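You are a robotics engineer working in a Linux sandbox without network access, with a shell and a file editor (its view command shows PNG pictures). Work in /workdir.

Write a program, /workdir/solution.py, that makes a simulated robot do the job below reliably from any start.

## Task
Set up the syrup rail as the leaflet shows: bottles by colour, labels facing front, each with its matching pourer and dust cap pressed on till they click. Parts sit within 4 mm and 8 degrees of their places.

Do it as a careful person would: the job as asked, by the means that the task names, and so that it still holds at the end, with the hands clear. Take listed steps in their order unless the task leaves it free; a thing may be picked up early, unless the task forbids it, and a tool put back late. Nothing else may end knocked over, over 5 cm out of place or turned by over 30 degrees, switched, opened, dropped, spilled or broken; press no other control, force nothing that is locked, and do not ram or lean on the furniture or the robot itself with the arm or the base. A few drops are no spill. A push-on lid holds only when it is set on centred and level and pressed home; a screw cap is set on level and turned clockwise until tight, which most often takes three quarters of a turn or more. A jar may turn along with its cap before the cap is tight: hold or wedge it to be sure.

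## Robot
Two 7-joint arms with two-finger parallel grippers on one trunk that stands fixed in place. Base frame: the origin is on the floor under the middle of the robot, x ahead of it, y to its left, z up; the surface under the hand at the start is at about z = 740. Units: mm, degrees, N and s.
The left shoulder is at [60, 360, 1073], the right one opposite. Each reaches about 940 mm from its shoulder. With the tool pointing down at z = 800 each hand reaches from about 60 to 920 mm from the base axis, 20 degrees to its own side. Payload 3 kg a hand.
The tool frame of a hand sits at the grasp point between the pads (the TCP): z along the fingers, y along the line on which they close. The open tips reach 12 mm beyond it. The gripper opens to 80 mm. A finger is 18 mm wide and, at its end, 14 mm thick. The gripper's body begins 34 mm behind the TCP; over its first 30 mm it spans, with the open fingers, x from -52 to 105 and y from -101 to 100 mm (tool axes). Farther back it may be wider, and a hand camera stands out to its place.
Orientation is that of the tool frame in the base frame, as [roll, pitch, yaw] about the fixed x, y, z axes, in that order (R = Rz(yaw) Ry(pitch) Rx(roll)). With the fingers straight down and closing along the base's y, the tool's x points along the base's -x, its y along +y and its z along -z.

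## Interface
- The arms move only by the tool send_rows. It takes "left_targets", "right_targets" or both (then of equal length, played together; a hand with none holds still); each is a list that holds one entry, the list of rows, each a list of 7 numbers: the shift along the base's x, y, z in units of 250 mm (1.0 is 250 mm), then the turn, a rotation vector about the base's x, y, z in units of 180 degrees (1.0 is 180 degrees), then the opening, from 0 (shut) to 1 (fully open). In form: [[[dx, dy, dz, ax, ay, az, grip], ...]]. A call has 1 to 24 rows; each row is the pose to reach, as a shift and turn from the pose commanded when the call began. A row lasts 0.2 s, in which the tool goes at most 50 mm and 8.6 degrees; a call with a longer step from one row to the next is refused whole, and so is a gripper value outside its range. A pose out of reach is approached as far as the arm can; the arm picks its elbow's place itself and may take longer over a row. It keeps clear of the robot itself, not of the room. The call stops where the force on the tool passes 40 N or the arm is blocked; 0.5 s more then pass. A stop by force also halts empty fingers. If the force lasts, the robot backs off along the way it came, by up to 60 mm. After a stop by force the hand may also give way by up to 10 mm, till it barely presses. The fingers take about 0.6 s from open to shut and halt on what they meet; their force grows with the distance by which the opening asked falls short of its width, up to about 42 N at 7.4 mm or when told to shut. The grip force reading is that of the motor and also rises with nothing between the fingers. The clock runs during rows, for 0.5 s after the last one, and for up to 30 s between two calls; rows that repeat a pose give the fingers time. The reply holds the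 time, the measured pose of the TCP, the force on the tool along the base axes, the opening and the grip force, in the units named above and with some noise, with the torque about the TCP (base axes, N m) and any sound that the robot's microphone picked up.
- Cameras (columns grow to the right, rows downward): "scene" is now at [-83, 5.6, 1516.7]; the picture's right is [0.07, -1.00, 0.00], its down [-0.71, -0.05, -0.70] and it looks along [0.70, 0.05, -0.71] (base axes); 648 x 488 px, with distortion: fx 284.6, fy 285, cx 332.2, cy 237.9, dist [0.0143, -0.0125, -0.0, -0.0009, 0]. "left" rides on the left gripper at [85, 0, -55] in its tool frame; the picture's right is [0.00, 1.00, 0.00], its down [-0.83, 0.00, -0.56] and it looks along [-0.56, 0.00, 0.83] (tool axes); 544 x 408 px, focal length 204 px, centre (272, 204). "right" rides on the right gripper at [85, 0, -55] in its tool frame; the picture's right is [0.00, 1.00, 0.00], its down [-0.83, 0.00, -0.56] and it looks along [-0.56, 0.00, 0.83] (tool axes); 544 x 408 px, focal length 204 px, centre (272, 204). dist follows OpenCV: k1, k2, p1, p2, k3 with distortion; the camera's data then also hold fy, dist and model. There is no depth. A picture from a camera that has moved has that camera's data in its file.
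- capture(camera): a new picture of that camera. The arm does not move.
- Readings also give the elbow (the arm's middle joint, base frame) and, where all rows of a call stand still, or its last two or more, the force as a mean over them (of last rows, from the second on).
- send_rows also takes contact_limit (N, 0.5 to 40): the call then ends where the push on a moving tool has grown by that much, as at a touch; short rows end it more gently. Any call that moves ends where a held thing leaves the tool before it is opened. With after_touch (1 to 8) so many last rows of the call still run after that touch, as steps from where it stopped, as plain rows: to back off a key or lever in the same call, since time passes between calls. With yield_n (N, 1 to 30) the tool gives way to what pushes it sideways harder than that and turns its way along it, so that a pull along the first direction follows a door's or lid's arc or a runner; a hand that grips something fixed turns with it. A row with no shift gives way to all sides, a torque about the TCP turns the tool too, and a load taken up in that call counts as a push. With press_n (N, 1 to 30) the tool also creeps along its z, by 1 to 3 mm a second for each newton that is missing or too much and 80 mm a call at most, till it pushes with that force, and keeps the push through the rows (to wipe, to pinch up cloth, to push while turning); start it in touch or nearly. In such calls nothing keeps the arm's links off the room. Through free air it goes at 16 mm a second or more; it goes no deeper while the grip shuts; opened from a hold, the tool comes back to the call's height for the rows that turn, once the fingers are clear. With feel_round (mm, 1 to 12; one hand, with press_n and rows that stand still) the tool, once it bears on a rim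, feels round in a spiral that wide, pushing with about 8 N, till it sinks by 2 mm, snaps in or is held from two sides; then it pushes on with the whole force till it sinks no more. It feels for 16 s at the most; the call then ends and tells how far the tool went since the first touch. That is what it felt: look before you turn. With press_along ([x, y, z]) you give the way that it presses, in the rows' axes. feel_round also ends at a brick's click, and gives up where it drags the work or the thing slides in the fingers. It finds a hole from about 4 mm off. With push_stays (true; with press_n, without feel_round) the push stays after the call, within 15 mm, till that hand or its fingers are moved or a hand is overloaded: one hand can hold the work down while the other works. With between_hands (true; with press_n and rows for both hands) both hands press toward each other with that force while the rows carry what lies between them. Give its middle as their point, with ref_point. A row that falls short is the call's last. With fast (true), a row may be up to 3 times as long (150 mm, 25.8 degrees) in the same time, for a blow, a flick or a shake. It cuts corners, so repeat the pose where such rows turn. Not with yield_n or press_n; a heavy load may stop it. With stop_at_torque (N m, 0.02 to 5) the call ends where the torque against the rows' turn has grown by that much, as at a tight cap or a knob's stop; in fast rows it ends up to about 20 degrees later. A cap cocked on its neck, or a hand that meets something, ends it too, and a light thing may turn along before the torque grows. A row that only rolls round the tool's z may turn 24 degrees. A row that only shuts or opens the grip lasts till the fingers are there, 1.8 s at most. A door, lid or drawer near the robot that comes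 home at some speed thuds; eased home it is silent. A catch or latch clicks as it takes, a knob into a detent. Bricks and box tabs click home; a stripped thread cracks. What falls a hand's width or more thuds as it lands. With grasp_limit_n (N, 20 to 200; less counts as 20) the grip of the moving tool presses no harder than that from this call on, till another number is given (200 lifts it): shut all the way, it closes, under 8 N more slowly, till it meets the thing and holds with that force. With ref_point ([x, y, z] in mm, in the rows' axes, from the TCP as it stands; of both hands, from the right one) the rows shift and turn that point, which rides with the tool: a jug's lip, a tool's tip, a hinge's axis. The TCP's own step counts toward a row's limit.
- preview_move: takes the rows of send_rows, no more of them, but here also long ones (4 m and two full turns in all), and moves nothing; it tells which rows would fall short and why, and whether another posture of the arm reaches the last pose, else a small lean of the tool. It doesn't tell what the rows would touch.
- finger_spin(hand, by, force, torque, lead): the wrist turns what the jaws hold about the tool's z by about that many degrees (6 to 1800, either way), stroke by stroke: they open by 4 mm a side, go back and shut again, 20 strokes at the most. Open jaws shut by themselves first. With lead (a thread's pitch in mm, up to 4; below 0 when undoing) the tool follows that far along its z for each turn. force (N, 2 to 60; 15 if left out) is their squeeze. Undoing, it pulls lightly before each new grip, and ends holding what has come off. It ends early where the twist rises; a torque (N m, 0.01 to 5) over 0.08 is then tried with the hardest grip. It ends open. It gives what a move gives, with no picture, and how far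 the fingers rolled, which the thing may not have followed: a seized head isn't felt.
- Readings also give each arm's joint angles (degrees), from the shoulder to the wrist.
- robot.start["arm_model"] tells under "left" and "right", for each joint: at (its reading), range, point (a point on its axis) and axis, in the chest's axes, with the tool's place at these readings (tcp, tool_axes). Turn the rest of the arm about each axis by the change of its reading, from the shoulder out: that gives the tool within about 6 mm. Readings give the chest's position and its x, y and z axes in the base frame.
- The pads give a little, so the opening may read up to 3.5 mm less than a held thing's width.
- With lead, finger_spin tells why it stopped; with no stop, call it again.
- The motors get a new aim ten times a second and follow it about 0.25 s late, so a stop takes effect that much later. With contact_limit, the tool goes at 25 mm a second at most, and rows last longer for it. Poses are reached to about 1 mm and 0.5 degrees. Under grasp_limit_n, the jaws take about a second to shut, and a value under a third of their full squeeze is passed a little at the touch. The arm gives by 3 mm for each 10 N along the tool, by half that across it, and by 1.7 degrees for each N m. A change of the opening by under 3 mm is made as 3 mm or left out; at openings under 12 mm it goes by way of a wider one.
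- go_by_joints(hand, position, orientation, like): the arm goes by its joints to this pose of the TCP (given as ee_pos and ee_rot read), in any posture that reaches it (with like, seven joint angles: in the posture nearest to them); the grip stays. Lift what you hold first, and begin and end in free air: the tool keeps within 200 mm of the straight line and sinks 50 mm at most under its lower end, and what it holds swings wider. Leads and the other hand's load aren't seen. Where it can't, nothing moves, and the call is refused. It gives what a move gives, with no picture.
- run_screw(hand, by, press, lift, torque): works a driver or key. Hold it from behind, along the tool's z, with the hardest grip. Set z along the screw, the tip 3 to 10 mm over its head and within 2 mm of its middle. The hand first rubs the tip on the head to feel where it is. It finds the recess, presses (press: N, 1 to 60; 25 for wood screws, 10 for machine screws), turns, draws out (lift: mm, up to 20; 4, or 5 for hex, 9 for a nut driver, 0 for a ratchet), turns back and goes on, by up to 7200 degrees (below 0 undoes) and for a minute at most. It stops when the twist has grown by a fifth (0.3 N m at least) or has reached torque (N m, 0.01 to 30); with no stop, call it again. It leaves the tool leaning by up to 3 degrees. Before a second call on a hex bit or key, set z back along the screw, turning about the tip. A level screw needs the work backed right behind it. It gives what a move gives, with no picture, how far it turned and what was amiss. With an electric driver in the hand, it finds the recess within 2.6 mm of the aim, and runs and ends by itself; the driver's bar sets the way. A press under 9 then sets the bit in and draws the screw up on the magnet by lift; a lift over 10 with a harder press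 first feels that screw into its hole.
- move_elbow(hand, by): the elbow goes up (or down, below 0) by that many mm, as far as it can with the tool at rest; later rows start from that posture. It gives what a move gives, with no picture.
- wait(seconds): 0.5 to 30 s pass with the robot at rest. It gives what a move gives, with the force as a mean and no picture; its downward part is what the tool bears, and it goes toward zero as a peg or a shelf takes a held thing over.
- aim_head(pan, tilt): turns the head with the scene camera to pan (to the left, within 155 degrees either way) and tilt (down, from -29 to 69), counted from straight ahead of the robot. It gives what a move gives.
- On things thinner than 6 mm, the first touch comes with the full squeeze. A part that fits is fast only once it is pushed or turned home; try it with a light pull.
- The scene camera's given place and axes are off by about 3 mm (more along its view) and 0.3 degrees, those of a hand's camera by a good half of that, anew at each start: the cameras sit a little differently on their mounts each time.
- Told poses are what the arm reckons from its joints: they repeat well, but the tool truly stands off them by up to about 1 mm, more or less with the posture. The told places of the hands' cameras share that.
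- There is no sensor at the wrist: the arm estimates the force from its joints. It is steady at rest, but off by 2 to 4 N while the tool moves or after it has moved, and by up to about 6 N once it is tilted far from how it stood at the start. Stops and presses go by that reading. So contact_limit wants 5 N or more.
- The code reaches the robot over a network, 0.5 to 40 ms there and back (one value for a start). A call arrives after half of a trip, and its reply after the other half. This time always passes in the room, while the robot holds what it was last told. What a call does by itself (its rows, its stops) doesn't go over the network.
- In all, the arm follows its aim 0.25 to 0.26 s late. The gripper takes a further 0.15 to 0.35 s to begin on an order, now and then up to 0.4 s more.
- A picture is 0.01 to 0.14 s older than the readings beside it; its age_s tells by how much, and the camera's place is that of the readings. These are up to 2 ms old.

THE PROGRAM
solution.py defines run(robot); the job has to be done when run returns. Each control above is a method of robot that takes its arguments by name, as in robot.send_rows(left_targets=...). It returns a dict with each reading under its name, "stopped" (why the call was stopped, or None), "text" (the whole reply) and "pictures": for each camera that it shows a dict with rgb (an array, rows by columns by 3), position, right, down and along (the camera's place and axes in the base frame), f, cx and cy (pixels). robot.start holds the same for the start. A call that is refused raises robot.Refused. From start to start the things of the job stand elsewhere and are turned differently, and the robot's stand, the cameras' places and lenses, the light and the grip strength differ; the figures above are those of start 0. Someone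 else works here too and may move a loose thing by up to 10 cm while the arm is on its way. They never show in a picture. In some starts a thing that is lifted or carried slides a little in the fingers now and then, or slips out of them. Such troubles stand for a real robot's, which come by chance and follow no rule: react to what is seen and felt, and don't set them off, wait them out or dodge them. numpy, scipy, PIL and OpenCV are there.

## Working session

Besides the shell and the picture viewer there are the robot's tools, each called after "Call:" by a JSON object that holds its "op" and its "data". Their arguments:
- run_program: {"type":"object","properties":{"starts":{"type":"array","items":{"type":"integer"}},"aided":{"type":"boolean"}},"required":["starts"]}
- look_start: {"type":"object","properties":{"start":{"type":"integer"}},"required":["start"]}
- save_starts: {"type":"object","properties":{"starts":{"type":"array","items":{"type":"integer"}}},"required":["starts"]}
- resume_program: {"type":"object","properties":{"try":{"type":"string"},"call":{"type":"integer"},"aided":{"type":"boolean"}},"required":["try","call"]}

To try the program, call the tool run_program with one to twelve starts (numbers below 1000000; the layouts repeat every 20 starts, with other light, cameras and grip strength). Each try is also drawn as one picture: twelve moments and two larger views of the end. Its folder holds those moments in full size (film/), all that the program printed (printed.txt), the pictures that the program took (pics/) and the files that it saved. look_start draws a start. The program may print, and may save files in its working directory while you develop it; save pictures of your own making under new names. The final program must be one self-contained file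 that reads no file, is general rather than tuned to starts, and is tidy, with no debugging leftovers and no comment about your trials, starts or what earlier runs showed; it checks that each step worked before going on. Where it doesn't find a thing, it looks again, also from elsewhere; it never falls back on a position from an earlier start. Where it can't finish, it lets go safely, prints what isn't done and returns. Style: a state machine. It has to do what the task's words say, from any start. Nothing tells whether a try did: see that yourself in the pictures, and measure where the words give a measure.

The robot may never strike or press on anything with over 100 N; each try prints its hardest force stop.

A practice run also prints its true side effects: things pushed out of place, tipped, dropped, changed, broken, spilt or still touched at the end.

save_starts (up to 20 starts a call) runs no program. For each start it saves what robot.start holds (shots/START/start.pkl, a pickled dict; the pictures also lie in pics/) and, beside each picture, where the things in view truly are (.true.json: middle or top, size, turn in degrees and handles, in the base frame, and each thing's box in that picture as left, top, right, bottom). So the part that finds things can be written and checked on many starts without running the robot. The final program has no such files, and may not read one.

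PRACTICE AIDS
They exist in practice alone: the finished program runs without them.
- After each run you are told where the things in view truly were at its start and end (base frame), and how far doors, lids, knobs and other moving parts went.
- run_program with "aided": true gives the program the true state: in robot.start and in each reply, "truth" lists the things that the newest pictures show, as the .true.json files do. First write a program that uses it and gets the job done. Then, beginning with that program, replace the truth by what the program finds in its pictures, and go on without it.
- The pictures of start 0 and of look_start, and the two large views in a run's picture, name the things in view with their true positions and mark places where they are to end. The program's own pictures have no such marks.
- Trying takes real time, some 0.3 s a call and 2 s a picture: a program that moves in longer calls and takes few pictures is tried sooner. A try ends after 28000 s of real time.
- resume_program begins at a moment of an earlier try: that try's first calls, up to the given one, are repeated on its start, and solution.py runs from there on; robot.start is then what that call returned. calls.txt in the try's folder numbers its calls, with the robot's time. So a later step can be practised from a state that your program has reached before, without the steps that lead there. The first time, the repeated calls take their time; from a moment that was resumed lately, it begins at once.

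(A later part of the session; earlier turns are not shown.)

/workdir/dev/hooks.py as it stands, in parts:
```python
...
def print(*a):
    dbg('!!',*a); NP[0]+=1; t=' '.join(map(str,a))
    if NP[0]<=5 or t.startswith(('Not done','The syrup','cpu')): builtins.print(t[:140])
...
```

View /workdir/runs/014_start8/film.png

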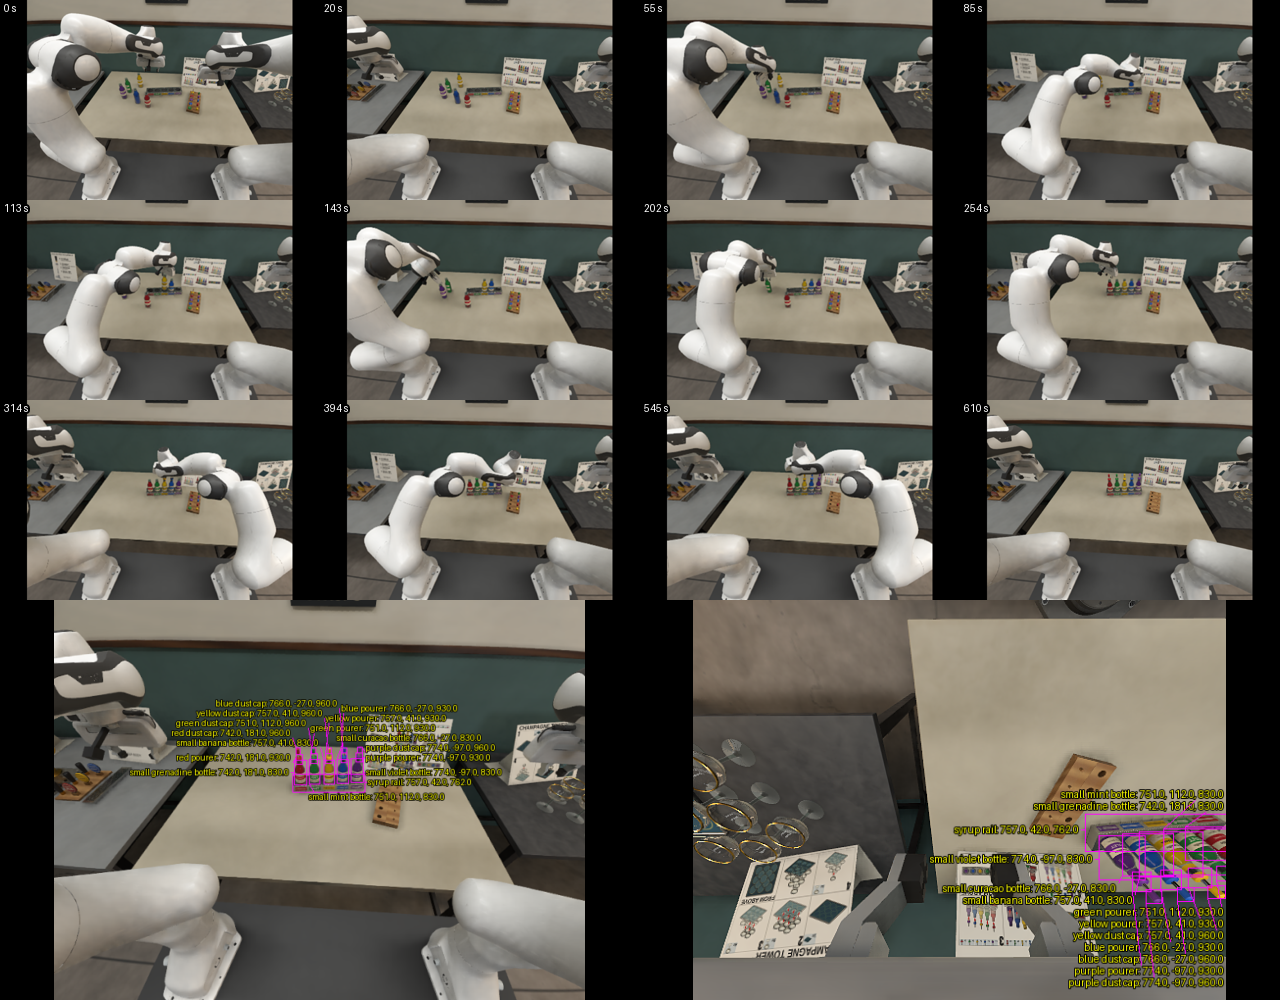

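```bash
cd /workdir; grep -v "^    #" runs/014_start8/debug.txt | sed -n 1,75p | cut -c1-170; cat > dev/stats.py <<'E'
import sys,re,glob,numpy as np,collections
np.set_printoptions(precision=2,suppress=True,linewidth=200)
R=collections.defaultdict(list); hops=collections.Counter(); ins=collections.Counter()
for f in sorted(sum([glob.glob('runs/%s*/debug.txt'%a) for a in sys.argv[1:]],[])):
    st=''; part=''
    for l in open(f):
        m=re.match(r'  \[(\w+)\]',l)
        if m:
            st=m[1]
            if st=='insert': ins[part]+=1; first=True
        elif l.startswith('#'): st='approach'; part=l.split()[3]
        m=re.match(r'      (locate\w*|read_label) (\w+) \w+ (bottle|pourer|cap) .* ERR \[(.*?)\](?: yaw (\S+))?.* s(.*)',l)
        if m and m[2]!='False':
            e=np.array(m[4].split(),float); s=[float(x) for x in m[6].split()] or [0]
            R[st,m[1],m[3]].append([np.hypot(*e[:2]),e[2],float(m[5] or 0) if st!='survey' and (m[1]!='locate' or st=='approach') else 0,max(s)])
        if st=='insert' and 'picture' in l: hops[part]+=1
for k in sorted(R):
    a=np.array(R[k]); print('%-36s'%' '.join(k),'%4d'%len(a),'xy',np.percentile(a[:,0],[50,95,100]),'z',a[:,1].min(),a[:,1].max(),'yaw',abs(a[:,2]).max(),'s',a[:,3].min())
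print('inserts',dict(ins),'hops',dict(hops))
E
python3 dev/stats.py 014
```

```text
  [start]
  [survey]
      locate True Block [753.2  42.7 740. ] 96.6 d None s 0.47
      locate True Block [ 643.  -248.1  740. ] 165.9 d None s 0.50
      locate True Leaflet [ 868.7 -350.6  740. ] -3.5 d None s 0.52
      absent []  s 
      locate True red bottle [569.1 181.7 740. ] 0.0 d None ERR [-0.9  0.7  0. ] yaw 152.0 s 0.41
      read_label None red bottle [569.1 181.7 740. ] -152.5 d [0. 0. 0.] ERR [-0.9  0.7  0. ] yaw -0.5 s 
      locate True green bottle [753.3 406.4 740. ] 0.0 d None ERR [-2.7  2.4  0. ] yaw -140.0 s 0.41 0.41 0.41 0.24
      read_label None green bottle [753.3 406.4 740. ] 145.0 d [0. 0. 0.] ERR [-2.7  2.4  0. ] yaw 5.0 s 
      locate True yellow bottle [847.9 307.9 740. ] 0.0 d None ERR [-0.1  1.9  0. ] yaw 145.0 s 0.44 0.44 0.44 0.19
      read_label None yellow bottle [847.9 307.9 740. ] -147.0 d [0. 0. 0.] ERR [-0.1  1.9  0. ] yaw -2.0 s 
      locate True blue bottle [612.6 286.3 740. ] 0.0 d None ERR [0.6 1.3 0. ] yaw -19.0 s 0.35 0.34 0.35 0.17
      read_label None blue bottle [612.6 286.3 740. ] 1.0 d [0. 0. 0.] ERR [0.6 1.3 0. ] yaw -18.0 s 
      locate True purple bottle [666.5 432.6 740. ] 0.0 d None ERR [-2.5  0.6  0. ] yaw 169.0 s 0.38 0.38 0.26
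      read_label None purple bottle [666.5 432.6 740. ] -117.5 d [0. 0. 0.] ERR [-2.5  0.6  0. ] yaw 51.5 s 
  [read_tags]
      locate True Block [757.1  42.  740. ] 97.0 d [ 3.9 -0.7  0. ] s 0.68
      read_tags False  s 
      locate True Block [756.8  42.4 740. ] 96.9 d [-0.4  0.3  0. ] s 0.60
      read_tags True  s 
  [search]
      locate True red pourer [ 700.7 -232.1  764. ] 0.0 d None ERR [ 0.7  0.9 -0.2] s 0.35 0.18
      locate True green pourer [ 549.1 -194.7  764. ] 0.0 d None ERR [ 0.1  0.3 -0.2] s 0.34
      locate True yellow pourer [ 751.6 -244.9  764. ] 0.0 d None ERR [ 1.6  1.1 -0.2] s 0.38 0.15 0.38
      locate True blue pourer [ 599.5 -206.9  764. ] 0.0 d None ERR [ 0.5  1.1 -0.2] s 0.40 0.21
      locate True purple pourer [ 650.2 -219.7  764. ] 0.0 d None ERR [ 0.2  1.3 -0.2] s 0.33 0.16
      locate True red cap [ 585.2 -267.6  764. ] 0.0 d None ERR [1.2 0.4 0. ] s 0.54 0.27 0.00 0.31
      locate True green cap [ 737.8 -305.5  764. ] 0.0 d None ERR [2.8 0.5 0. ] s 0.55 0.00 0.28 0.55
      locate True yellow cap [ 535.  -255.4  764. ] 0.0 d None ERR [ 1.  -0.4  0. ] s 0.47 0.39 0.00 0.00
      locate True blue cap [ 636.  -279.9  764. ] 0.0 d None ERR [2.  1.1 0. ] s 0.61 0.44 0.00 0.00
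      locate True purple cap [ 686.7 -292.9  764. ] 0.0 d None ERR [1.7 0.1 0. ] s 0.51 0.34
  [choose]
  [read_label]
      locate True blue bottle [612.2 285.8 740. ] 1.0 d [-0.3 -0.5  0. ] ERR [0.2 0.8 0. ] yaw -18.0 s 0.42
      read_label None blue bottle [612.2 285.8 740. ] 19.0 d [0. 0. 0.] ERR [0.2 0.8 0. ] yaw 0.0 s 
  [plan]
#28 t=60 blue bottle left pick [612.2 285.8 897.   19.  -15. ] az -173 cost 15 
      locate True blue bottle [612.5 285.  740. ] 19.0 d [ 0.3 -0.8  0. ] ERR [0.5 0.  0. ] yaw 0.0 s 0.34
      absent []  s 
  [grasp]
      locate_in_hand True blue bottle [612.8 284.5 795.1] 19.0 d [0. 0. 0.] ERR [ 0.6 -0.6  0.1] yaw -0.0 s 0.33 0.33 0.33 0.28 0.28 0.22 0.21 0.19
  [carry]
      locate_in_hand True blue bottle [765.9 -27.5 800.7] -172.7 d [0. 0. 0.] ERR [ 0.6  0.6 -0.3] yaw 0.3 s 0.37 0.36 0.37 0.36 0.25 0.25 0.20 0.20
      absent []  s 
      locate True Block [756.6  42.4 740. ] -82.9 d [-0.2  0.   0. ] s 0.66
  [insert]
  [release]
  [verify]
      locate True blue bottle [764.7 -26.4 746. ] -173.2 d [-0.1  0.9  0. ] ERR [-0.3  0.6  0. ] yaw -0.2 s 0.36
      locate True blue bottle [764.5 -26.4 746. ] -173.2 d [-0.2 -0.1  0. ] ERR [-0.5  0.6  0. ] yaw -0.2 s 0.38
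      read_label None blue bottle [764.5 -26.4 746. ] -172.7 d [0. 0. 0.] ERR [-0.5  0.6  0. ] yaw 0.3 s 
  [choose]
  [read_label]
      locate True yellow bottle [847.7 307.1 740. ] -147.0 d [-0.2 -0.8  0. ] ERR [-0.3  1.1  0. ] yaw -2.0 s 0.37
      read_label None yellow bottle [847.7 307.1 740. ] -144.0 d [0. 0. 0.] ERR [-0.3  1.1  0. ] yaw 1.0 s 
  [plan]
#57 t=100 yellow bottle left pick [847.7 307.1 897.   -9.    0. ] az -38 cost 11 
      locate True yellow bottle [848.  306.5 740. ] -144.0 d [ 0.4 -0.6  0. ] ERR [0.  0.5 0. ] yaw 1.0 s 0.31
      absent []  s 
  [grasp]
      locate_in_hand True yellow bottle [847.8 306.5 794.9] -144.0 d [0. 0. 0.] ERR [-0.2  0.5 -0.1] yaw 1.0 s 0.43 0.43 0.43 0.43 0.35 0.22 0.22 0.22
  [carry]
      locate_in_hand True yellow bottle [756.7  42.  800.3] -172.7 d [0. 0. 0.] ERR [0.5 0.8 0.3] yaw 1.3 s 0.43 0.43 0.43 0.43 0.25 0.20 0.21 0.22
      absent []  s 
      locate True Block [756.5  41.6 740. ] -82.8 d [-0.  -0.8  0. ] s 0.52
  [insert]
  [release]
  [verify]
      locate True yellow bottle [756.6  40.7 746. ] -172.7 d [-0.2 -0.1  0. ] ERR [-0.4  0.7  0. ] yaw 1.3 s 0.33
      locate True yellow bottle [756.2  40.7 746. ] -172.7 d [-0.4  0.   0. ] ERR [-0.8  0.7  0. ] yaw 1.3 s 0.37
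      read_label None yellow bottle [756.2  40.7 746. ] -174.2 d [0. 0. 0.] ERR [-0.8  0.7  0. ] yaw -0.2 s 
  [choose]
  [read_label]
      locate True purple bottle [668.5 432.2 740. ] -117.5 d [ 2.  -0.4  0. ] ERR [-0.5  0.2  0. ] yaw 51.5 s 0.37
approach locate bottle                 20 xy [0.78 1.46 1.5 ] z 0.0 0.0 yaw 1.5 s 0.25
approach locate cap                    20 xy [0.72 1.09 1.25] z 0.0 0.0 yaw 0.0 s 0.33
approach locate pourer                 20 xy [0.55 1.39 1.5 ] z -0.2 -0.2 yaw 0.0 s 0.34
carry locate bottle                    20 xy [0.82 1.54 1.75] z 0.0 0.0 yaw 0.0 s 0.22
carry locate pourer                    20 xy [0.52 1.24 1.39] z -0.2 -0.2 yaw 0.0 s 0.47
carry locate_in_hand bottle            20 xy [0.7  1.28 1.3 ] z -0.4 0.6 yaw 1.3 s 0.33
carry locate_in_hand cap               20 xy [0.83 1.45 2.51] z -3.3 0.7 yaw 0.0 s 0.27
carry locate_in_hand pourer            20 xy [0.55 1.24 1.36] z -0.5 0.6 yaw 0.0 s 0.41
grasp locate_in_hand bottle            20 xy [0.78 1.22 1.53] z -0.6 0.4 yaw 1.5 s 0.33
grasp locate_in_hand cap               20 xy [0.7  1.01 1.14] z -0.7 0.2 yaw 0.0 s 0.29
grasp locate_in_hand pourer            20 xy [0.72 1.39 1.42] z -0.8 0.5 yaw 0.0 s 0.3
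read_label locate bottle               22 xy [1.19 1.94 2.19] z 0.0 0.0 yaw 0.0 s 0.34
read_label read_label bottle           22 xy [1.19 1.94 2.19] z 0.0 0.0 yaw 39.0 s 0.0
search locate cap                      20 xy [1.22 2.31 2.84] z 0.0 0.0 yaw 0.0 s 0.43
search locate pourer                   20 xy [0.85 1.98 2.73] z -0.2 -0.2 yaw 0.0 s 0.32
survey locate bottle                   20 xy [1.45 3.47 3.61] z 0.0 0.0 yaw 0.0 s 0.33
survey read_label bottle               20 xy [1.45 3.47 3.61] z 0.0 0.0 yaw 0.0 s 0.0
verify locate bottle                   40 xy [0.83 2.3  3.11] z 0.0 0.0 yaw 0.0 s 0.25
verify locate cap                      20 xy [0.57 1.08 1.41] z 0.0 0.0 yaw 0.0 s 0.26
verify locate pourer                   20 xy [0.58 1.16 1.44] z -0.2 -0.2 yaw 0.0 s 0.49
verify read_label bottle               20 xy [1.17 2.63 3.11] z 0.0 0.0 yaw 2.0 s 0.0
inserts {'bottle': 20, 'pourer': 20, 'cap': 20} hops {}
```

Call:
{"op": "run_program", "data": {"starts": [101,102,104,106,107,109,110,111,112,113,114,115], "aided": true}}

```text
start 101: the program ran to its end; ended at 638 s after 433 calls; force stops 0; side effects: none; picture: runs/015_start101/film.png
truly, at the start (base frame, mm): syrup rail middle [766.0, 12.0, 762.0], turned -159.0 degrees; small grenadine bottle middle [697.0, 159.0, 824.0], turned -84.0 degrees; small mint bottle middle [851.0, 327.0, 824.0], turned -130.0 degrees; small banana bottle middle [770.0, 290.0, 824.0], turned -176.0 degrees; small curacao bottle middle [515.0, 132.0, 824.0], turned -127.0 degrees; small violet bottle middle [618.0, 293.0, 824.0], turned -36.0 degrees; red pourer middle [805.0, -239.0, 780.0], turned -113.0 degrees; red dust cap middle [685.0, -255.0, 777.0], turned -113.0 degrees; green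 pourer middle [661.0, -178.0, 780.0], turned -113.0 degrees; green dust cap middle [828.0, -316.0, 777.0], turned -113.0 degrees; yellow pourer middle [853.0, -259.0, 780.0], turned -113.0 degrees; yellow dust cap middle [637.0, -235.0, 777.0], turned -113.0 degrees; blue pourer middle [709.0, -198.0, 780.0], turned -113.0 degrees; blue dust cap middle [733.0, -276.0, 777.0], turned -113.0 degrees; purple pourer middle [757.0, -218.0, 780.0], turned -113.0 degrees; purple dust cap middle [781.0, -296.0, 777.0], turned -113.0 degrees
truly, at the end (base frame, mm): syrup rail middle [766.0, 12.0, 762.0], turned -159.0 degrees; small grenadine bottle middle [897.0, 62.0, 830.0], turned -160.0 degrees; small mint bottle middle [834.0, 36.0, 830.0], turned -160.0 degrees; small banana bottle middle [767.0, 12.0, 830.0], turned -159.0 degrees; small curacao bottle middle [702.0, -13.0, 830.0], turned -159.0 degrees; small violet bottle middle [637.0, -38.0, 830.0], turned -160.0 degrees; red pourer middle [897.0, 62.0, 930.0], turned 177.0 degrees; red dust cap middle [897.0, 62.0, 960.0], turned 132.0 degrees; green pourer middle [834.0, 36.0, 930.0], turned -122.0 degrees; green dust cap middle [834.0, 36.0, 960.0], turned -31.0 degrees; yellow pourer middle [767.0, 12.0, 930.0], turned -92.0 degrees; yellow dust cap middle [767.0, 12.0, 960.0], turned 45.0 degrees; blue pourer middle [702.0, -13.0, 930.0], turned -92.0 degrees; blue dust cap middle [702.0, -13.0, 960.0], turned -77.0 degrees; purple pourer middle [637.0, -38.0, 930.0], turned -93.0 degrees; purple dust cap middle [637.0, -38.0, 960.0], turned -77.0 degrees
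The syrup rail is set up.
cpu 59 s, 86 pictures

start 102: the program ran to its end; ended at 529 s after 366 calls; force stops 0; side effects: none; picture: runs/015_start102/film.png
truly, at the start (base frame, mm): syrup rail middle [632.0, 98.0, 762.0], turned -63.0 degrees; small grenadine bottle middle [647.0, 341.0, 824.0], turned 41.0 degrees; small mint bottle middle [727.0, 483.0, 824.0], turned -128.0 degrees; small banana bottle middle [847.0, 213.0, 824.0], turned -106.0 degrees; small curacao bottle middle [490.0, 326.0, 824.0], turned -3.0 degrees; small violet bottle middle [550.0, 422.0, 824.0], turned 121.0 degrees; red pourer middle [664.0, -183.0, 780.0], turned -81.0 degrees; red dust cap middle [570.0, -260.0, 777.0], turned -81.0 degrees; green pourer middle [510.0, -206.0, 780.0], turned -81.0 degrees; green dust cap middle [725.0, -237.0, 777.0], turned -81.0 degrees; yellow pourer middle [715.0, -175.0, 780.0], turned -81.0 degrees; yellow dust cap middle [519.0, -268.0, 777.0], turned -81.0 degrees; blue pourer middle [561.0, -199.0, 780.0], turned -81.0 degrees; blue dust cap middle [622.0, -252.0, 777.0], turned -81.0 degrees; purple pourer middle [613.0, -191.0, 780.0], turned -81.0 degrees; purple dust cap middle [673.0, -244.0, 777.0], turned -81.0 degrees
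truly, at the end (base frame, mm): syrup rail middle [632.0, 98.0, 762.0], turned -63.0 degrees; small grenadine bottle middle [568.0, 223.0, 830.0], turned -63.0 degrees; small mint bottle middle [600.0, 159.0, 830.0], turned -63.0 degrees; small banana bottle middle [634.0, 97.0, 830.0], turned -64.0 degrees; small curacao bottle middle [666.0, 34.0, 830.0], turned -63.0 degrees; small violet bottle middle [697.0, -25.0, 830.0], turned -63.0 degrees; red pourer middle [568.0, 223.0, 930.0], turned -25.0 degrees; red dust cap middle [568.0, 223.0, 960.0], turned -56.0 degrees; green pourer middle [600.0, 159.0, 930.0], turned -25.0 degrees; green dust cap middle [600.0, 159.0, 960.0], turned -56.0 degrees; yellow pourer middle [634.0, 97.0, 930.0], turned -25.0 degrees; yellow dust cap middle [634.0, 97.0, 960.0], turned -56.0 degrees; blue pourer middle [666.0, 34.0, 930.0], turned -84.0 degrees; blue dust cap middle [666.0, 34.0, 960.0], turned -69.0 degrees; purple pourer middle [697.0, -25.0, 930.0], turned -86.0 degrees; purple dust cap middle [697.0, -25.0, 960.0], turned -72.0 degrees
The syrup rail is set up.
cpu 54 s, 77 pictures

start 104: the program ran to its end; ended at 708 s after 474 calls; force stops 0; side effects: none; picture: runs/015_start104/film.png
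truly, at the start (base frame, mm): syrup rail middle [611.0, 194.0, 762.0], turned -6.0 degrees; small grenadine bottle middle [678.0, 315.0, 824.0], turned -141.0 degrees; small mint bottle middle [710.0, 500.0, 824.0], turned -137.0 degrees; small banana bottle middle [803.0, 381.0, 824.0], turned -50.0 degrees; small curacao bottle middle [485.0, 418.0, 824.0], turned -116.0 degrees; small violet bottle middle [518.0, 506.0, 824.0], turned -73.0 degrees; red pourer middle [627.0, 4.0, 780.0], turned -76.0 degrees; red dust cap middle [541.0, -81.0, 777.0], turned -76.0 degrees; green pourer middle [476.0, -34.0, 780.0], turned -76.0 degrees; green dust cap middle [693.0, -43.0, 777.0], turned -76.0 degrees; yellow pourer middle [677.0, 17.0, 780.0], turned -76.0 degrees; yellow dust cap middle [491.0, -94.0, 777.0], turned -76.0 degrees; blue pourer middle [526.0, -21.0, 780.0], turned -76.0 degrees; blue dust cap middle [592.0, -69.0, 777.0], turned -76.0 degrees; purple pourer middle [577.0, -8.0, 780.0], turned -76.0 degrees; purple dust cap middle [642.0, -56.0, 777.0], turned -76.0 degrees
truly, at the end (base frame, mm): syrup rail middle [611.0, 194.0, 762.0], turned -6.0 degrees; small grenadine bottle middle [473.0, 207.0, 830.0], turned -5.0 degrees; small mint bottle middle [542.0, 201.0, 830.0], turned -5.0 degrees; small banana bottle middle [612.0, 194.0, 830.0], turned -7.0 degrees; small curacao bottle middle [682.0, 187.0, 830.0], turned -6.0 degrees; small violet bottle middle [752.0, 182.0, 830.0], turned -5.0 degrees; red pourer middle [473.0, 207.0, 930.0], turned -66.0 degrees; red dust cap middle [473.0, 207.0, 960.0], turned -47.0 degrees; green pourer middle [542.0, 201.0, 930.0], turned -51.0 degrees; green dust cap middle [542.0, 201.0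, 960.0], turned -67.0 degrees; yellow pourer middle [612.0, 194.0, 930.0], turned -67.0 degrees; yellow dust cap middle [612.0, 194.0, 960.0], turned -67.0 degrees; blue pourer middle [682.0, 187.0, 930.0], turned -81.0 degrees; blue dust cap middle [682.0, 187.0, 960.0], turned -67.0 degrees; purple pourer middle [752.0, 182.0, 930.0], turned -81.0 degrees; purple dust cap middle [752.0, 182.0, 960.0], turned -67.0 degrees
approach, purple pourer: the purple cap is not where it was
approach, purple pourer: the purple cap is not where it was
approach, purple pourer: the purple cap is not where it was
approach, purple pourer: the purple cap is not where it was
The syrup rail is set up.
cpu 82 s, 101 pictures

start 106: the program ran to its end; ended at 630 s after 419 calls; force stops 0; side effects: none; picture: runs/015_start106/film.png
truly, at the start (base frame, mm): syrup rail middle [653.0, 164.0, 762.0], turned 154.0 degrees; small grenadine bottle middle [653.0, 352.0, 824.0], turned 174.0 degrees; small mint bottle middle [718.0, 447.0, 824.0], turned -140.0 degrees; small banana bottle middle [735.0, 345.0, 824.0], turned -69.0 degrees; small curacao bottle middle [494.0, 369.0, 824.0], turned -103.0 degrees; small violet bottle middle [595.0, 483.0, 824.0], turned -18.0 degrees; red pourer middle [620.0, -190.0, 780.0], turned -119.0 degrees; red dust cap middle [499.0, -193.0, 777.0], turned -119.0 degrees; green pourer middle [484.0, -114.0, 780.0], turned -119.0 degrees; green dust cap middle [636.0, -269.0, 777.0], turned -119.0 degrees; yellow pourer middle [666.0, -215.0, 780.0], turned -119.0 degrees; yellow dust cap middle [454.0, -168.0, 777.0], turned -119.0 degrees; blue pourer middle [530.0, -139.0, 780.0], turned -119.0 degrees; blue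 dust cap middle [545.0, -219.0, 777.0], turned -119.0 degrees; purple pourer middle [575.0, -164.0, 780.0], turned -119.0 degrees; purple dust cap middle [590.0, -244.0, 777.0], turned -119.0 degrees
truly, at the end (base frame, mm): syrup rail middle [653.0, 164.0, 762.0], turned 154.0 degrees; small grenadine bottle middle [779.0, 101.0, 830.0], turned 153.0 degrees; small mint bottle middle [718.0, 134.0, 830.0], turned 153.0 degrees; small banana bottle middle [654.0, 165.0, 830.0], turned 153.0 degrees; small curacao bottle middle [590.0, 196.0, 830.0], turned 155.0 degrees; small violet bottle middle [528.0, 227.0, 830.0], turned 154.0 degrees; red pourer middle [779.0, 101.0, 930.0], turned -100.0 degrees; red dust cap middle [779.0, 101.0, 960.0], turned -96.0 degrees; green pourer middle [718.0, 134.0, 930.0], turned -100.0 degrees; green dust cap middle [718.0, 134.0, 960.0], turned 83.0 degrees; yellow pourer middle [654.0, 165.0, 930.0], turned 50.0 degrees; yellow dust cap middle [654.0, 165.0, 960.0], turned -73.0 degrees; blue pourer middle [590.0, 196.0, 930.0], turned -100.0 degrees; blue dust cap middle [590.0, 196.0, 960.0], turned -80.0 degrees; purple pourer middle [528.0, 227.0, 930.0], turned -115.0 degrees; purple dust cap middle [528.0, 227.0, 960.0], turned -81.0 degrees
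carry, purple cap: the right arm was stopped: stopped in row 4 (right hand): the held thing left the tool; the commanded pose is now the mea
recover, purple cap: not where it was
The syrup rail is set up.
cpu 57 s, 85 pictures

start 107: the program ran to its end; ended at 575 s after 373 calls; force stops 0; side effects: none; picture: runs/015_start107/film.png
truly, at the start (base frame, mm): syrup rail middle [676.0, 33.0, 762.0], turned -91.0 degrees; small grenadine bottle middle [696.0, 291.0, 824.0], turned -63.0 degrees; small mint bottle middle [763.0, 381.0, 824.0], turned -142.0 degrees; small banana bottle middle [892.0, 165.0, 824.0], turned -52.0 degrees; small curacao bottle middle [536.0, 257.0, 824.0], turned -109.0 degrees; small violet bottle middle [525.0, 361.0, 824.0], turned -43.0 degrees; red pourer middle [768.0, -242.0, 780.0], turned -87.0 degrees; red dust cap middle [668.0, -310.0, 777.0], turned -87.0 degrees; green pourer middle [612.0, -251.0, 780.0], turned -87.0 degrees; green dust cap middle [824.0, -301.0, 777.0], turned -87.0 degrees; yellow pourer middle [820.0, -239.0, 780.0], turned -87.0 degrees; yellow dust cap middle [616.0, -313.0, 777.0], turned -87.0 degrees; blue pourer middle [664.0, -248.0, 780.0], turned -87.0 degrees; blue dust cap middle [720.0, -307.0, 777.0], turned -87.0 degrees; purple pourer middle [716.0, -245.0, 780.0], turned -87.0 degrees; purple dust cap middle [772.0, -304.0, 777.0], turned -87.0 degrees
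truly, at the end (base frame, mm): syrup rail middle [676.0, 33.0, 762.0], turned -91.0 degrees; small grenadine bottle middle [679.0, 173.0, 830.0], turned -91.0 degrees; small mint bottle middle [679.0, 103.0, 830.0], turned -91.0 degrees; small banana bottle middle [677.0, 33.0, 830.0], turned -90.0 degrees; small curacao bottle middle [676.0, -37.0, 830.0], turned -92.0 degrees; small violet bottle middle [675.0, -106.0, 830.0], turned -93.0 degrees; red pourer middle [679.0, 173.0, 930.0], turned 47.0 degrees; red dust cap middle [679.0, 173.0, 960.0], turned 123.0 degrees; green pourer middle [679.0, 103.0, 930.0], turned -57.0 degrees; green dust cap middle [679.0, 103.0, 960.0], turned -42.0 degrees; yellow pourer middle [677.0, 33.0, 930.0], turned -72.0 degrees; yellow dust cap middle [677.0, 33.0, 960.0], turned -56.0 degrees; blue pourer middle [676.0, -37.0, 930.0], turned -72.0 degrees; blue dust cap middle [676.0, -37.0, 960.0], turned -57.0 degrees; purple pourer middle [675.0, -106.0, 930.0], turned -28.0 degrees; purple dust cap middle [675.0, -106.0, 960.0], turned -58.0 degrees
The syrup rail is set up.
cpu 65 s, 76 pictures

start 109: the program ran to its end; ended at 520 s after 368 calls; force stops 0; side effects: none; picture: runs/015_start109/film.png
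truly, at the start (base frame, mm): syrup rail middle [614.0, 185.0, 762.0], turned -9.0 degrees; small grenadine bottle middle [652.0, 349.0, 824.0], turned -76.0 degrees; small mint bottle middle [779.0, 503.0, 824.0], turned -127.0 degrees; small banana bottle middle [760.0, 323.0, 824.0], turned -73.0 degrees; small curacao bottle middle [490.0, 364.0, 824.0], turned -106.0 degrees; small violet bottle middle [574.0, 455.0, 824.0], turned -57.0 degrees; red pourer middle [612.0, 5.0, 780.0], turned -63.0 degrees; red dust cap middle [548.0, -98.0, 777.0], turned -63.0 degrees; green pourer middle [473.0, -67.0, 780.0], turned -63.0 degrees; green dust cap middle [686.0, -26.0, 777.0], turned -63.0 degrees; yellow pourer middle [658.0, 29.0, 780.0], turned -63.0 degrees; yellow dust cap middle [502.0, -122.0, 777.0], turned -63.0 degrees; blue pourer middle [519.0, -43.0, 780.0], turned -63.0 degrees; blue dust cap middle [594.0, -74.0, 777.0], turned -63.0 degrees; purple pourer middle [566.0, -19.0, 780.0], turned -63.0 degrees; purple dust cap middle [640.0, -50.0, 777.0], turned -63.0 degrees
truly, at the end (base frame, mm): syrup rail middle [614.0, 185.0, 762.0], turned -9.0 degrees; small grenadine bottle middle [477.0, 206.0, 830.0], turned -9.0 degrees; small mint bottle middle [546.0, 196.0, 830.0], turned -7.0 degrees; small banana bottle middle [616.0, 185.0, 830.0], turned -11.0 degrees; small curacao bottle middle [685.0, 175.0, 830.0], turned -9.0 degrees; small violet bottle middle [753.0, 164.0, 830.0], turned -10.0 degrees; red pourer middle [477.0, 206.0, 930.0], turned -56.0 degrees; red dust cap middle [477.0, 206.0, 960.0], turned -44.0 degrees; green pourer middle [546.0, 196.0, 930.0], turned -41.0 degrees; green dust cap middle [546.0, 196.0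, 960.0], turned -54.0 degrees; yellow pourer middle [616.0, 185.0, 930.0], turned -73.0 degrees; yellow dust cap middle [616.0, 185.0, 960.0], turned -74.0 degrees; blue pourer middle [685.0, 175.0, 930.0], turned -72.0 degrees; blue dust cap middle [685.0, 175.0, 960.0], turned -72.0 degrees; purple pourer middle [753.0, 164.0, 930.0], turned -56.0 degrees; purple dust cap middle [753.0, 164.0, 960.0], turned -57.0 degrees
The syrup rail is set up.
cpu 57 s, 77 pictures

start 110: the program ran to its end; ended at 616 s after 396 calls; force stops 0; side effects: none; picture: runs/015_start110/film.png
truly, at the start (base frame, mm): syrup rail middle [708.0, 101.0, 762.0], turned -89.0 degrees; small grenadine bottle middle [694.0, 332.0, 824.0], turned -67.0 degrees; small mint bottle middle [765.0, 475.0, 824.0], turned -101.0 degrees; small banana bottle middle [839.0, 332.0, 824.0], turned -160.0 degrees; small curacao bottle middle [601.0, 341.0, 824.0], turned -83.0 degrees; small violet bottle middle [623.0, 449.0, 824.0], turned -80.0 degrees; red pourer middle [699.0, -203.0, 780.0], turned -112.0 degrees; red dust cap middle [579.0, -222.0, 777.0], turned -112.0 degrees; green pourer middle [554.0, -145.0, 780.0], turned -112.0 degrees; green dust cap middle [724.0, -280.0, 777.0], turned -112.0 degrees; yellow pourer middle [747.0, -222.0, 780.0], turned -112.0 degrees; yellow dust cap middle [531.0, -202.0, 777.0], turned -112.0 degrees; blue pourer middle [602.0, -164.0, 780.0], turned -112.0 degrees; blue dust cap middle [627.0, -241.0, 777.0], turned -112.0 degrees; purple pourer middle [650.0, -183.0, 780.0], turned -112.0 degrees; purple dust cap middle [676.0, -260.0, 777.0], turned -112.0 degrees
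truly, at the end (base frame, mm): syrup rail middle [708.0, 101.0, 762.0], turned -89.0 degrees; small grenadine bottle middle [706.0, 240.0, 830.0], turned -88.0 degrees; small mint bottle middle [708.0, 171.0, 830.0], turned -91.0 degrees; small banana bottle middle [709.0, 101.0, 830.0], turned -89.0 degrees; small curacao bottle middle [709.0, 30.0, 830.0], turned -89.0 degrees; small violet bottle middle [712.0, -39.0, 830.0], turned -89.0 degrees; red pourer middle [706.0, 240.0, 930.0], turned 114.0 degrees; red dust cap middle [706.0, 240.0, 960.0], turned -82.0 degrees; green pourer middle [708.0, 171.0, 930.0], turned -112.0 degrees; green dust cap middle [708.0, 171.0, 960.0], turned 68.0 degrees; yellow pourer middle [709.0, 101.0, 930.0], turned 39.0 degrees; yellow dust cap middle [709.0, 101.0, 960.0], turned -96.0 degrees; blue pourer middle [709.0, 30.0, 930.0], turned -95.0 degrees; blue dust cap middle [709.0, 30.0, 960.0], turned -95.0 degrees; purple pourer middle [712.0, -39.0, 930.0], turned -81.0 degrees; purple dust cap middle [712.0, -39.0, 960.0], turned -91.0 degrees
The syrup rail is set up.
cpu 59 s, 77 pictures

start 111: the program ran to its end; ended at 547 s after 372 calls; force stops 0; side effects: none; picture: runs/015_start111/film.png
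truly, at the start (base frame, mm): syrup rail middle [621.0, 109.0, 762.0], turned -93.0 degrees; small grenadine bottle middle [640.0, 350.0, 824.0], turned -65.0 degrees; small mint bottle middle [683.0, 475.0, 824.0], turned -144.0 degrees; small banana bottle middle [818.0, 253.0, 824.0], turned -62.0 degrees; small curacao bottle middle [434.0, 294.0, 824.0], turned -110.0 degrees; small violet bottle middle [546.0, 396.0, 824.0], turned -42.0 degrees; red pourer middle [549.0, -149.0, 780.0], turned -65.0 degrees; red dust cap middle [481.0, -249.0, 777.0], turned -65.0 degrees; green pourer middle [408.0, -214.0, 780.0], turned -65.0 degrees; green dust cap middle [622.0, -184.0, 777.0], turned -65.0 degrees; yellow pourer middle [597.0, -128.0, 780.0], turned -65.0 degrees; yellow dust cap middle [433.0, -271.0, 777.0], turned -65.0 degrees; blue pourer middle [455.0, -193.0, 780.0], turned -65.0 degrees; blue dust cap middle [528.0, -227.0, 777.0], turned -65.0 degrees; purple pourer middle [502.0, -171.0, 780.0], turned -65.0 degrees; purple dust cap middle [575.0, -206.0, 777.0], turned -65.0 degrees
truly, at the end (base frame, mm): syrup rail middle [621.0, 109.0, 762.0], turned -93.0 degrees; small grenadine bottle middle [631.0, 247.0, 830.0], turned -94.0 degrees; small mint bottle middle [627.0, 179.0, 830.0], turned -94.0 degrees; small banana bottle middle [621.0, 108.0, 830.0], turned -94.0 degrees; small curacao bottle middle [617.0, 38.0, 830.0], turned -93.0 degrees; small violet bottle middle [612.0, -33.0, 830.0], turned -94.0 degrees; red pourer middle [631.0, 247.0, 930.0], turned -40.0 degrees; red dust cap middle [631.0, 247.0, 960.0], turned -27.0 degrees; green pourer middle [627.0, 179.0, 930.0], turned -54.0 degrees; green dust cap middle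 [627.0, 179.0, 960.0], turned 66.0 degrees; yellow pourer middle [621.0, 108.0, 930.0], turned -69.0 degrees; yellow dust cap middle [621.0, 108.0, 960.0], turned -70.0 degrees; blue pourer middle [617.0, 38.0, 930.0], turned -83.0 degrees; blue dust cap middle [617.0, 38.0, 960.0], turned -85.0 degrees; purple pourer middle [612.0, -33.0, 930.0], turned -99.0 degrees; purple dust cap middle [612.0, -33.0, 960.0], turned -85.0 degrees
The syrup rail is set up.
cpu 57 s, 77 pictures

start 112: the program ran to its end; ended at 601 s after 397 calls; force stops 0; side effects: none; picture: runs/015_start112/film.png
truly, at the start (base frame, mm): syrup rail middle [716.0, 108.0, 762.0], turned -101.0 degrees; small grenadine bottle middle [548.0, 250.0, 824.0], turned -84.0 degrees; small mint bottle middle [796.0, 446.0, 824.0], turned -126.0 degrees; small banana bottle middle [856.0, 303.0, 824.0], turned -42.0 degrees; small curacao bottle middle [455.0, 314.0, 824.0], turned -35.0 degrees; small violet bottle middle [584.0, 471.0, 824.0], turned -38.0 degrees; red pourer middle [660.0, -152.0, 780.0], turned -87.0 degrees; red dust cap middle [560.0, -220.0, 777.0], turned -87.0 degrees; green pourer middle [505.0, -161.0, 780.0], turned -87.0 degrees; green dust cap middle [716.0, -211.0, 777.0], turned -87.0 degrees; yellow pourer middle [712.0, -149.0, 780.0], turned -87.0 degrees; yellow dust cap middle [508.0, -223.0, 777.0], turned -87.0 degrees; blue pourer middle [557.0, -158.0, 780.0], turned -87.0 degrees; blue dust cap middle [612.0, -217.0, 777.0], turned -87.0 degrees; purple pourer middle [609.0, -155.0, 780.0], turned -87.0 degrees; purple dust cap middle [664.0, -214.0, 777.0], turned -87.0 degrees
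truly, at the end (base frame, mm): syrup rail middle [716.0, 108.0, 762.0], turned -101.0 degrees; small grenadine bottle middle [744.0, 244.0, 830.0], turned -102.0 degrees; small mint bottle middle [731.0, 175.0, 830.0], turned -102.0 degrees; small banana bottle middle [716.0, 107.0, 830.0], turned -103.0 degrees; small curacao bottle middle [703.0, 38.0, 830.0], turned -102.0 degrees; small violet bottle middle [689.0, -31.0, 830.0], turned -101.0 degrees; red pourer middle [744.0, 244.0, 930.0], turned 82.0 degrees; red dust cap middle [744.0, 244.0, 960.0], turned -49.0 degrees; green pourer middle [731.0, 175.0, 930.0], turned -98.0 degrees; green dust cap middle [731.0, 175.0, 960.0], turned 143.0 degrees; yellow pourer middle [716.0, 107.0, 930.0], turned 108.0 degrees; yellow dust cap middle [716.0, 107.0, 960.0], turned -67.0 degrees; blue pourer middle [703.0, 38.0, 930.0], turned -83.0 degrees; blue dust cap middle [703.0, 38.0, 960.0], turned -73.0 degrees; purple pourer middle [689.0, -31.0, 930.0], turned -113.0 degrees; purple dust cap middle [689.0, -31.0, 960.0], turned -74.0 degrees
The syrup rail is set up.
cpu 60 s, 79 pictures

start 113: the program ran to its end; ended at 585 s after 394 calls; force stops 0; side effects: none; picture: runs/015_start113/film.png
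truly, at the start (base frame, mm): syrup rail middle [612.0, 82.0, 762.0], turned 171.0 degrees; small grenadine bottle middle [642.0, 204.0, 824.0], turned -86.0 degrees; small mint bottle middle [757.0, 345.0, 824.0], turned -114.0 degrees; small banana bottle middle [849.0, 178.0, 824.0], turned -93.0 degrees; small curacao bottle middle [531.0, 196.0, 824.0], turned -113.0 degrees; small violet bottle middle [631.0, 330.0, 824.0], turned -78.0 degrees; red pourer middle [566.0, -168.0, 780.0], turned -88.0 degrees; red dust cap middle [464.0, -233.0, 777.0], turned -88.0 degrees; green pourer middle [410.0, -173.0, 780.0], turned -88.0 degrees; green dust cap middle [620.0, -228.0, 777.0], turned -88.0 degrees; yellow pourer middle [618.0, -166.0, 780.0], turned -88.0 degrees; yellow dust cap middle [412.0, -235.0, 777.0], turned -88.0 degrees; blue pourer middle [462.0, -171.0, 780.0], turned -88.0 degrees; blue dust cap middle [516.0, -232.0, 777.0], turned -88.0 degrees; purple pourer middle [514.0, -170.0, 780.0], turned -88.0 degrees; purple dust cap middle [568.0, -230.0, 777.0], turned -88.0 degrees
truly, at the end (base frame, mm): syrup rail middle [612.0, 82.0, 762.0], turned 171.0 degrees; small grenadine bottle middle [751.0, 58.0, 830.0], turned 171.0 degrees; small mint bottle middle [682.0, 72.0, 830.0], turned 171.0 degrees; small banana bottle middle [613.0, 82.0, 830.0], turned 171.0 degrees; small curacao bottle middle [544.0, 92.0, 830.0], turned 171.0 degrees; small violet bottle middle [475.0, 102.0, 830.0], turned 170.0 degrees; red pourer middle [751.0, 58.0, 930.0], turned -82.0 degrees; red dust cap middle [751.0, 58.0, 960.0], turned -67.0 degrees; green pourer middle [682.0, 72.0, 930.0], turned -82.0 degrees; green dust cap middle [682.0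, 72.0, 960.0], turned -68.0 degrees; yellow pourer middle [613.0, 82.0, 930.0], turned -68.0 degrees; yellow dust cap middle [613.0, 82.0, 960.0], turned -69.0 degrees; blue pourer middle [544.0, 92.0, 930.0], turned -82.0 degrees; blue dust cap middle [544.0, 92.0, 960.0], turned -68.0 degrees; purple pourer middle [475.0, 102.0, 930.0], turned -83.0 degrees; purple dust cap middle [475.0, 102.0, 960.0], turned -53.0 degrees
approach, purple pourer: the green cap is not where it was
The syrup rail is set up.
cpu 60 s, 83 pictures

start 114: the program ran to its end; ended at 603 s after 416 calls; force stops 0; side effects: none; picture: runs/015_start114/film.png
truly, at the start (base frame, mm): syrup rail middle [709.0, 25.0, 762.0], turned -98.0 degrees; small grenadine bottle middle [591.0, 196.0, 824.0], turned -43.0 degrees; small mint bottle middle [836.0, 421.0, 824.0], turned -136.0 degrees; small banana bottle middle [834.0, 213.0, 824.0], turned -110.0 degrees; small curacao bottle middle [466.0, 229.0, 824.0], turned -154.0 degrees; small violet bottle middle [619.0, 308.0, 824.0], turned -58.0 degrees; red pourer middle [745.0, -228.0, 780.0], turned -80.0 degrees; red dust cap middle [654.0, -308.0, 777.0], turned -80.0 degrees; green pourer middle [591.0, -256.0, 780.0], turned -80.0 degrees; green dust cap middle [807.0, -280.0, 777.0], turned -80.0 degrees; yellow pourer middle [796.0, -219.0, 780.0], turned -80.0 degrees; yellow dust cap middle [602.0, -317.0, 777.0], turned -80.0 degrees; blue pourer middle [643.0, -247.0, 780.0], turned -80.0 degrees; blue dust cap middle [705.0, -298.0, 777.0], turned -80.0 degrees; purple pourer middle [694.0, -237.0, 780.0], turned -80.0 degrees; purple dust cap middle [756.0, -289.0, 777.0], turned -80.0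 degrees
truly, at the end (base frame, mm): syrup rail middle [709.0, 25.0, 762.0], turned -98.0 degrees; small grenadine bottle middle [730.0, 164.0, 830.0], turned -98.0 degrees; small mint bottle middle [721.0, 96.0, 830.0], turned -99.0 degrees; small banana bottle middle [710.0, 25.0, 830.0], turned -98.0 degrees; small curacao bottle middle [700.0, -44.0, 830.0], turned -98.0 degrees; small violet bottle middle [690.0, -113.0, 830.0], turned -98.0 degrees; red pourer middle [730.0, 164.0, 930.0], turned 122.0 degrees; red dust cap middle [730.0, 164.0, 960.0], turned 138.0 degrees; green pourer middle [721.0, 96.0, 930.0], turned 77.0 degrees; green dust cap middle [721.0, 96.0, 960.0], turned -43.0 degrees; yellow pourer middle [710.0, 25.0, 930.0], turned -58.0 degrees; yellow dust cap middle [710.0, 25.0, 960.0], turned -38.0 degrees; blue pourer middle [700.0, -44.0, 930.0], turned -58.0 degrees; blue dust cap middle [700.0, -44.0, 960.0], turned -53.0 degrees; purple pourer middle [690.0, -113.0, 930.0], turned -87.0 degrees; purple dust cap middle [690.0, -113.0, 960.0], turned -53.0 degrees
verify, blue bottle: its label can't be made out
The syrup rail is set up.
cpu 68 s, 88 pictures

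start 115: the program ran to its end; ended at 605 s after 384 calls; force stops 0; side effects: none; picture: runs/015_start115/film.png
truly, at the start (base frame, mm): syrup rail middle [703.0, 141.0, 762.0], turned 96.0 degrees; small grenadine bottle middle [589.0, 276.0, 824.0], turned -68.0 degrees; small mint bottle middle [767.0, 509.0, 824.0], turned -126.0 degrees; small banana bottle middle [656.0, 401.0, 824.0], turned -48.0 degrees; small curacao bottle middle [570.0, 373.0, 824.0], turned -112.0 degrees; small violet bottle middle [632.0, 502.0, 824.0], turned -25.0 degrees; red pourer middle [699.0, -158.0, 780.0], turned -109.0 degrees; red dust cap middle [580.0, -183.0, 777.0], turned -109.0 degrees; green pourer middle [551.0, -107.0, 780.0], turned -109.0 degrees; green dust cap middle [727.0, -234.0, 777.0], turned -109.0 degrees; yellow pourer middle [748.0, -175.0, 780.0], turned -109.0 degrees; yellow dust cap middle [531.0, -166.0, 777.0], turned -109.0 degrees; blue pourer middle [600.0, -124.0, 780.0], turned -109.0 degrees; blue dust cap middle [629.0, -200.0, 777.0], turned -109.0 degrees; purple pourer middle [649.0, -141.0, 780.0], turned -109.0 degrees; purple dust cap middle [678.0, -217.0, 777.0], turned -109.0 degrees
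truly, at the end (base frame, mm): syrup rail middle [703.0, 141.0, 762.0], turned 96.0 degrees; small grenadine bottle middle [720.0, 2.0, 830.0], turned 95.0 degrees; small mint bottle middle [711.0, 70.0, 830.0], turned 96.0 degrees; small banana bottle middle [704.0, 142.0, 830.0], turned 96.0 degrees; small curacao bottle middle [696.0, 209.0, 830.0], turned 95.0 degrees; small violet bottle middle [689.0, 280.0, 830.0], turned 96.0 degrees; red pourer middle [720.0, 2.0, 930.0], turned -88.0 degrees; red dust cap middle [720.0, 2.0, 960.0], turned -90.0 degrees; green pourer middle [711.0, 70.0, 930.0], turned -102.0 degrees; green dust cap middle [711.0, 70.0, 960.0], turned -86.0 degrees; yellow pourer middle [704.0, 142.0, 930.0], turned 18.0 degrees; yellow dust cap middle [704.0, 142.0, 960.0], turned -88.0 degrees; blue pourer middle [696.0, 209.0, 930.0], turned -103.0 degrees; blue dust cap middle [696.0, 209.0, 960.0], turned 77.0 degrees; purple pourer middle [689.0, 280.0, 930.0], turned -102.0 degrees; purple dust cap middle [689.0, 280.0, 960.0], turned 107.0 degrees
The syrup rail is set up.
cpu 52 s, 77 pictures
```

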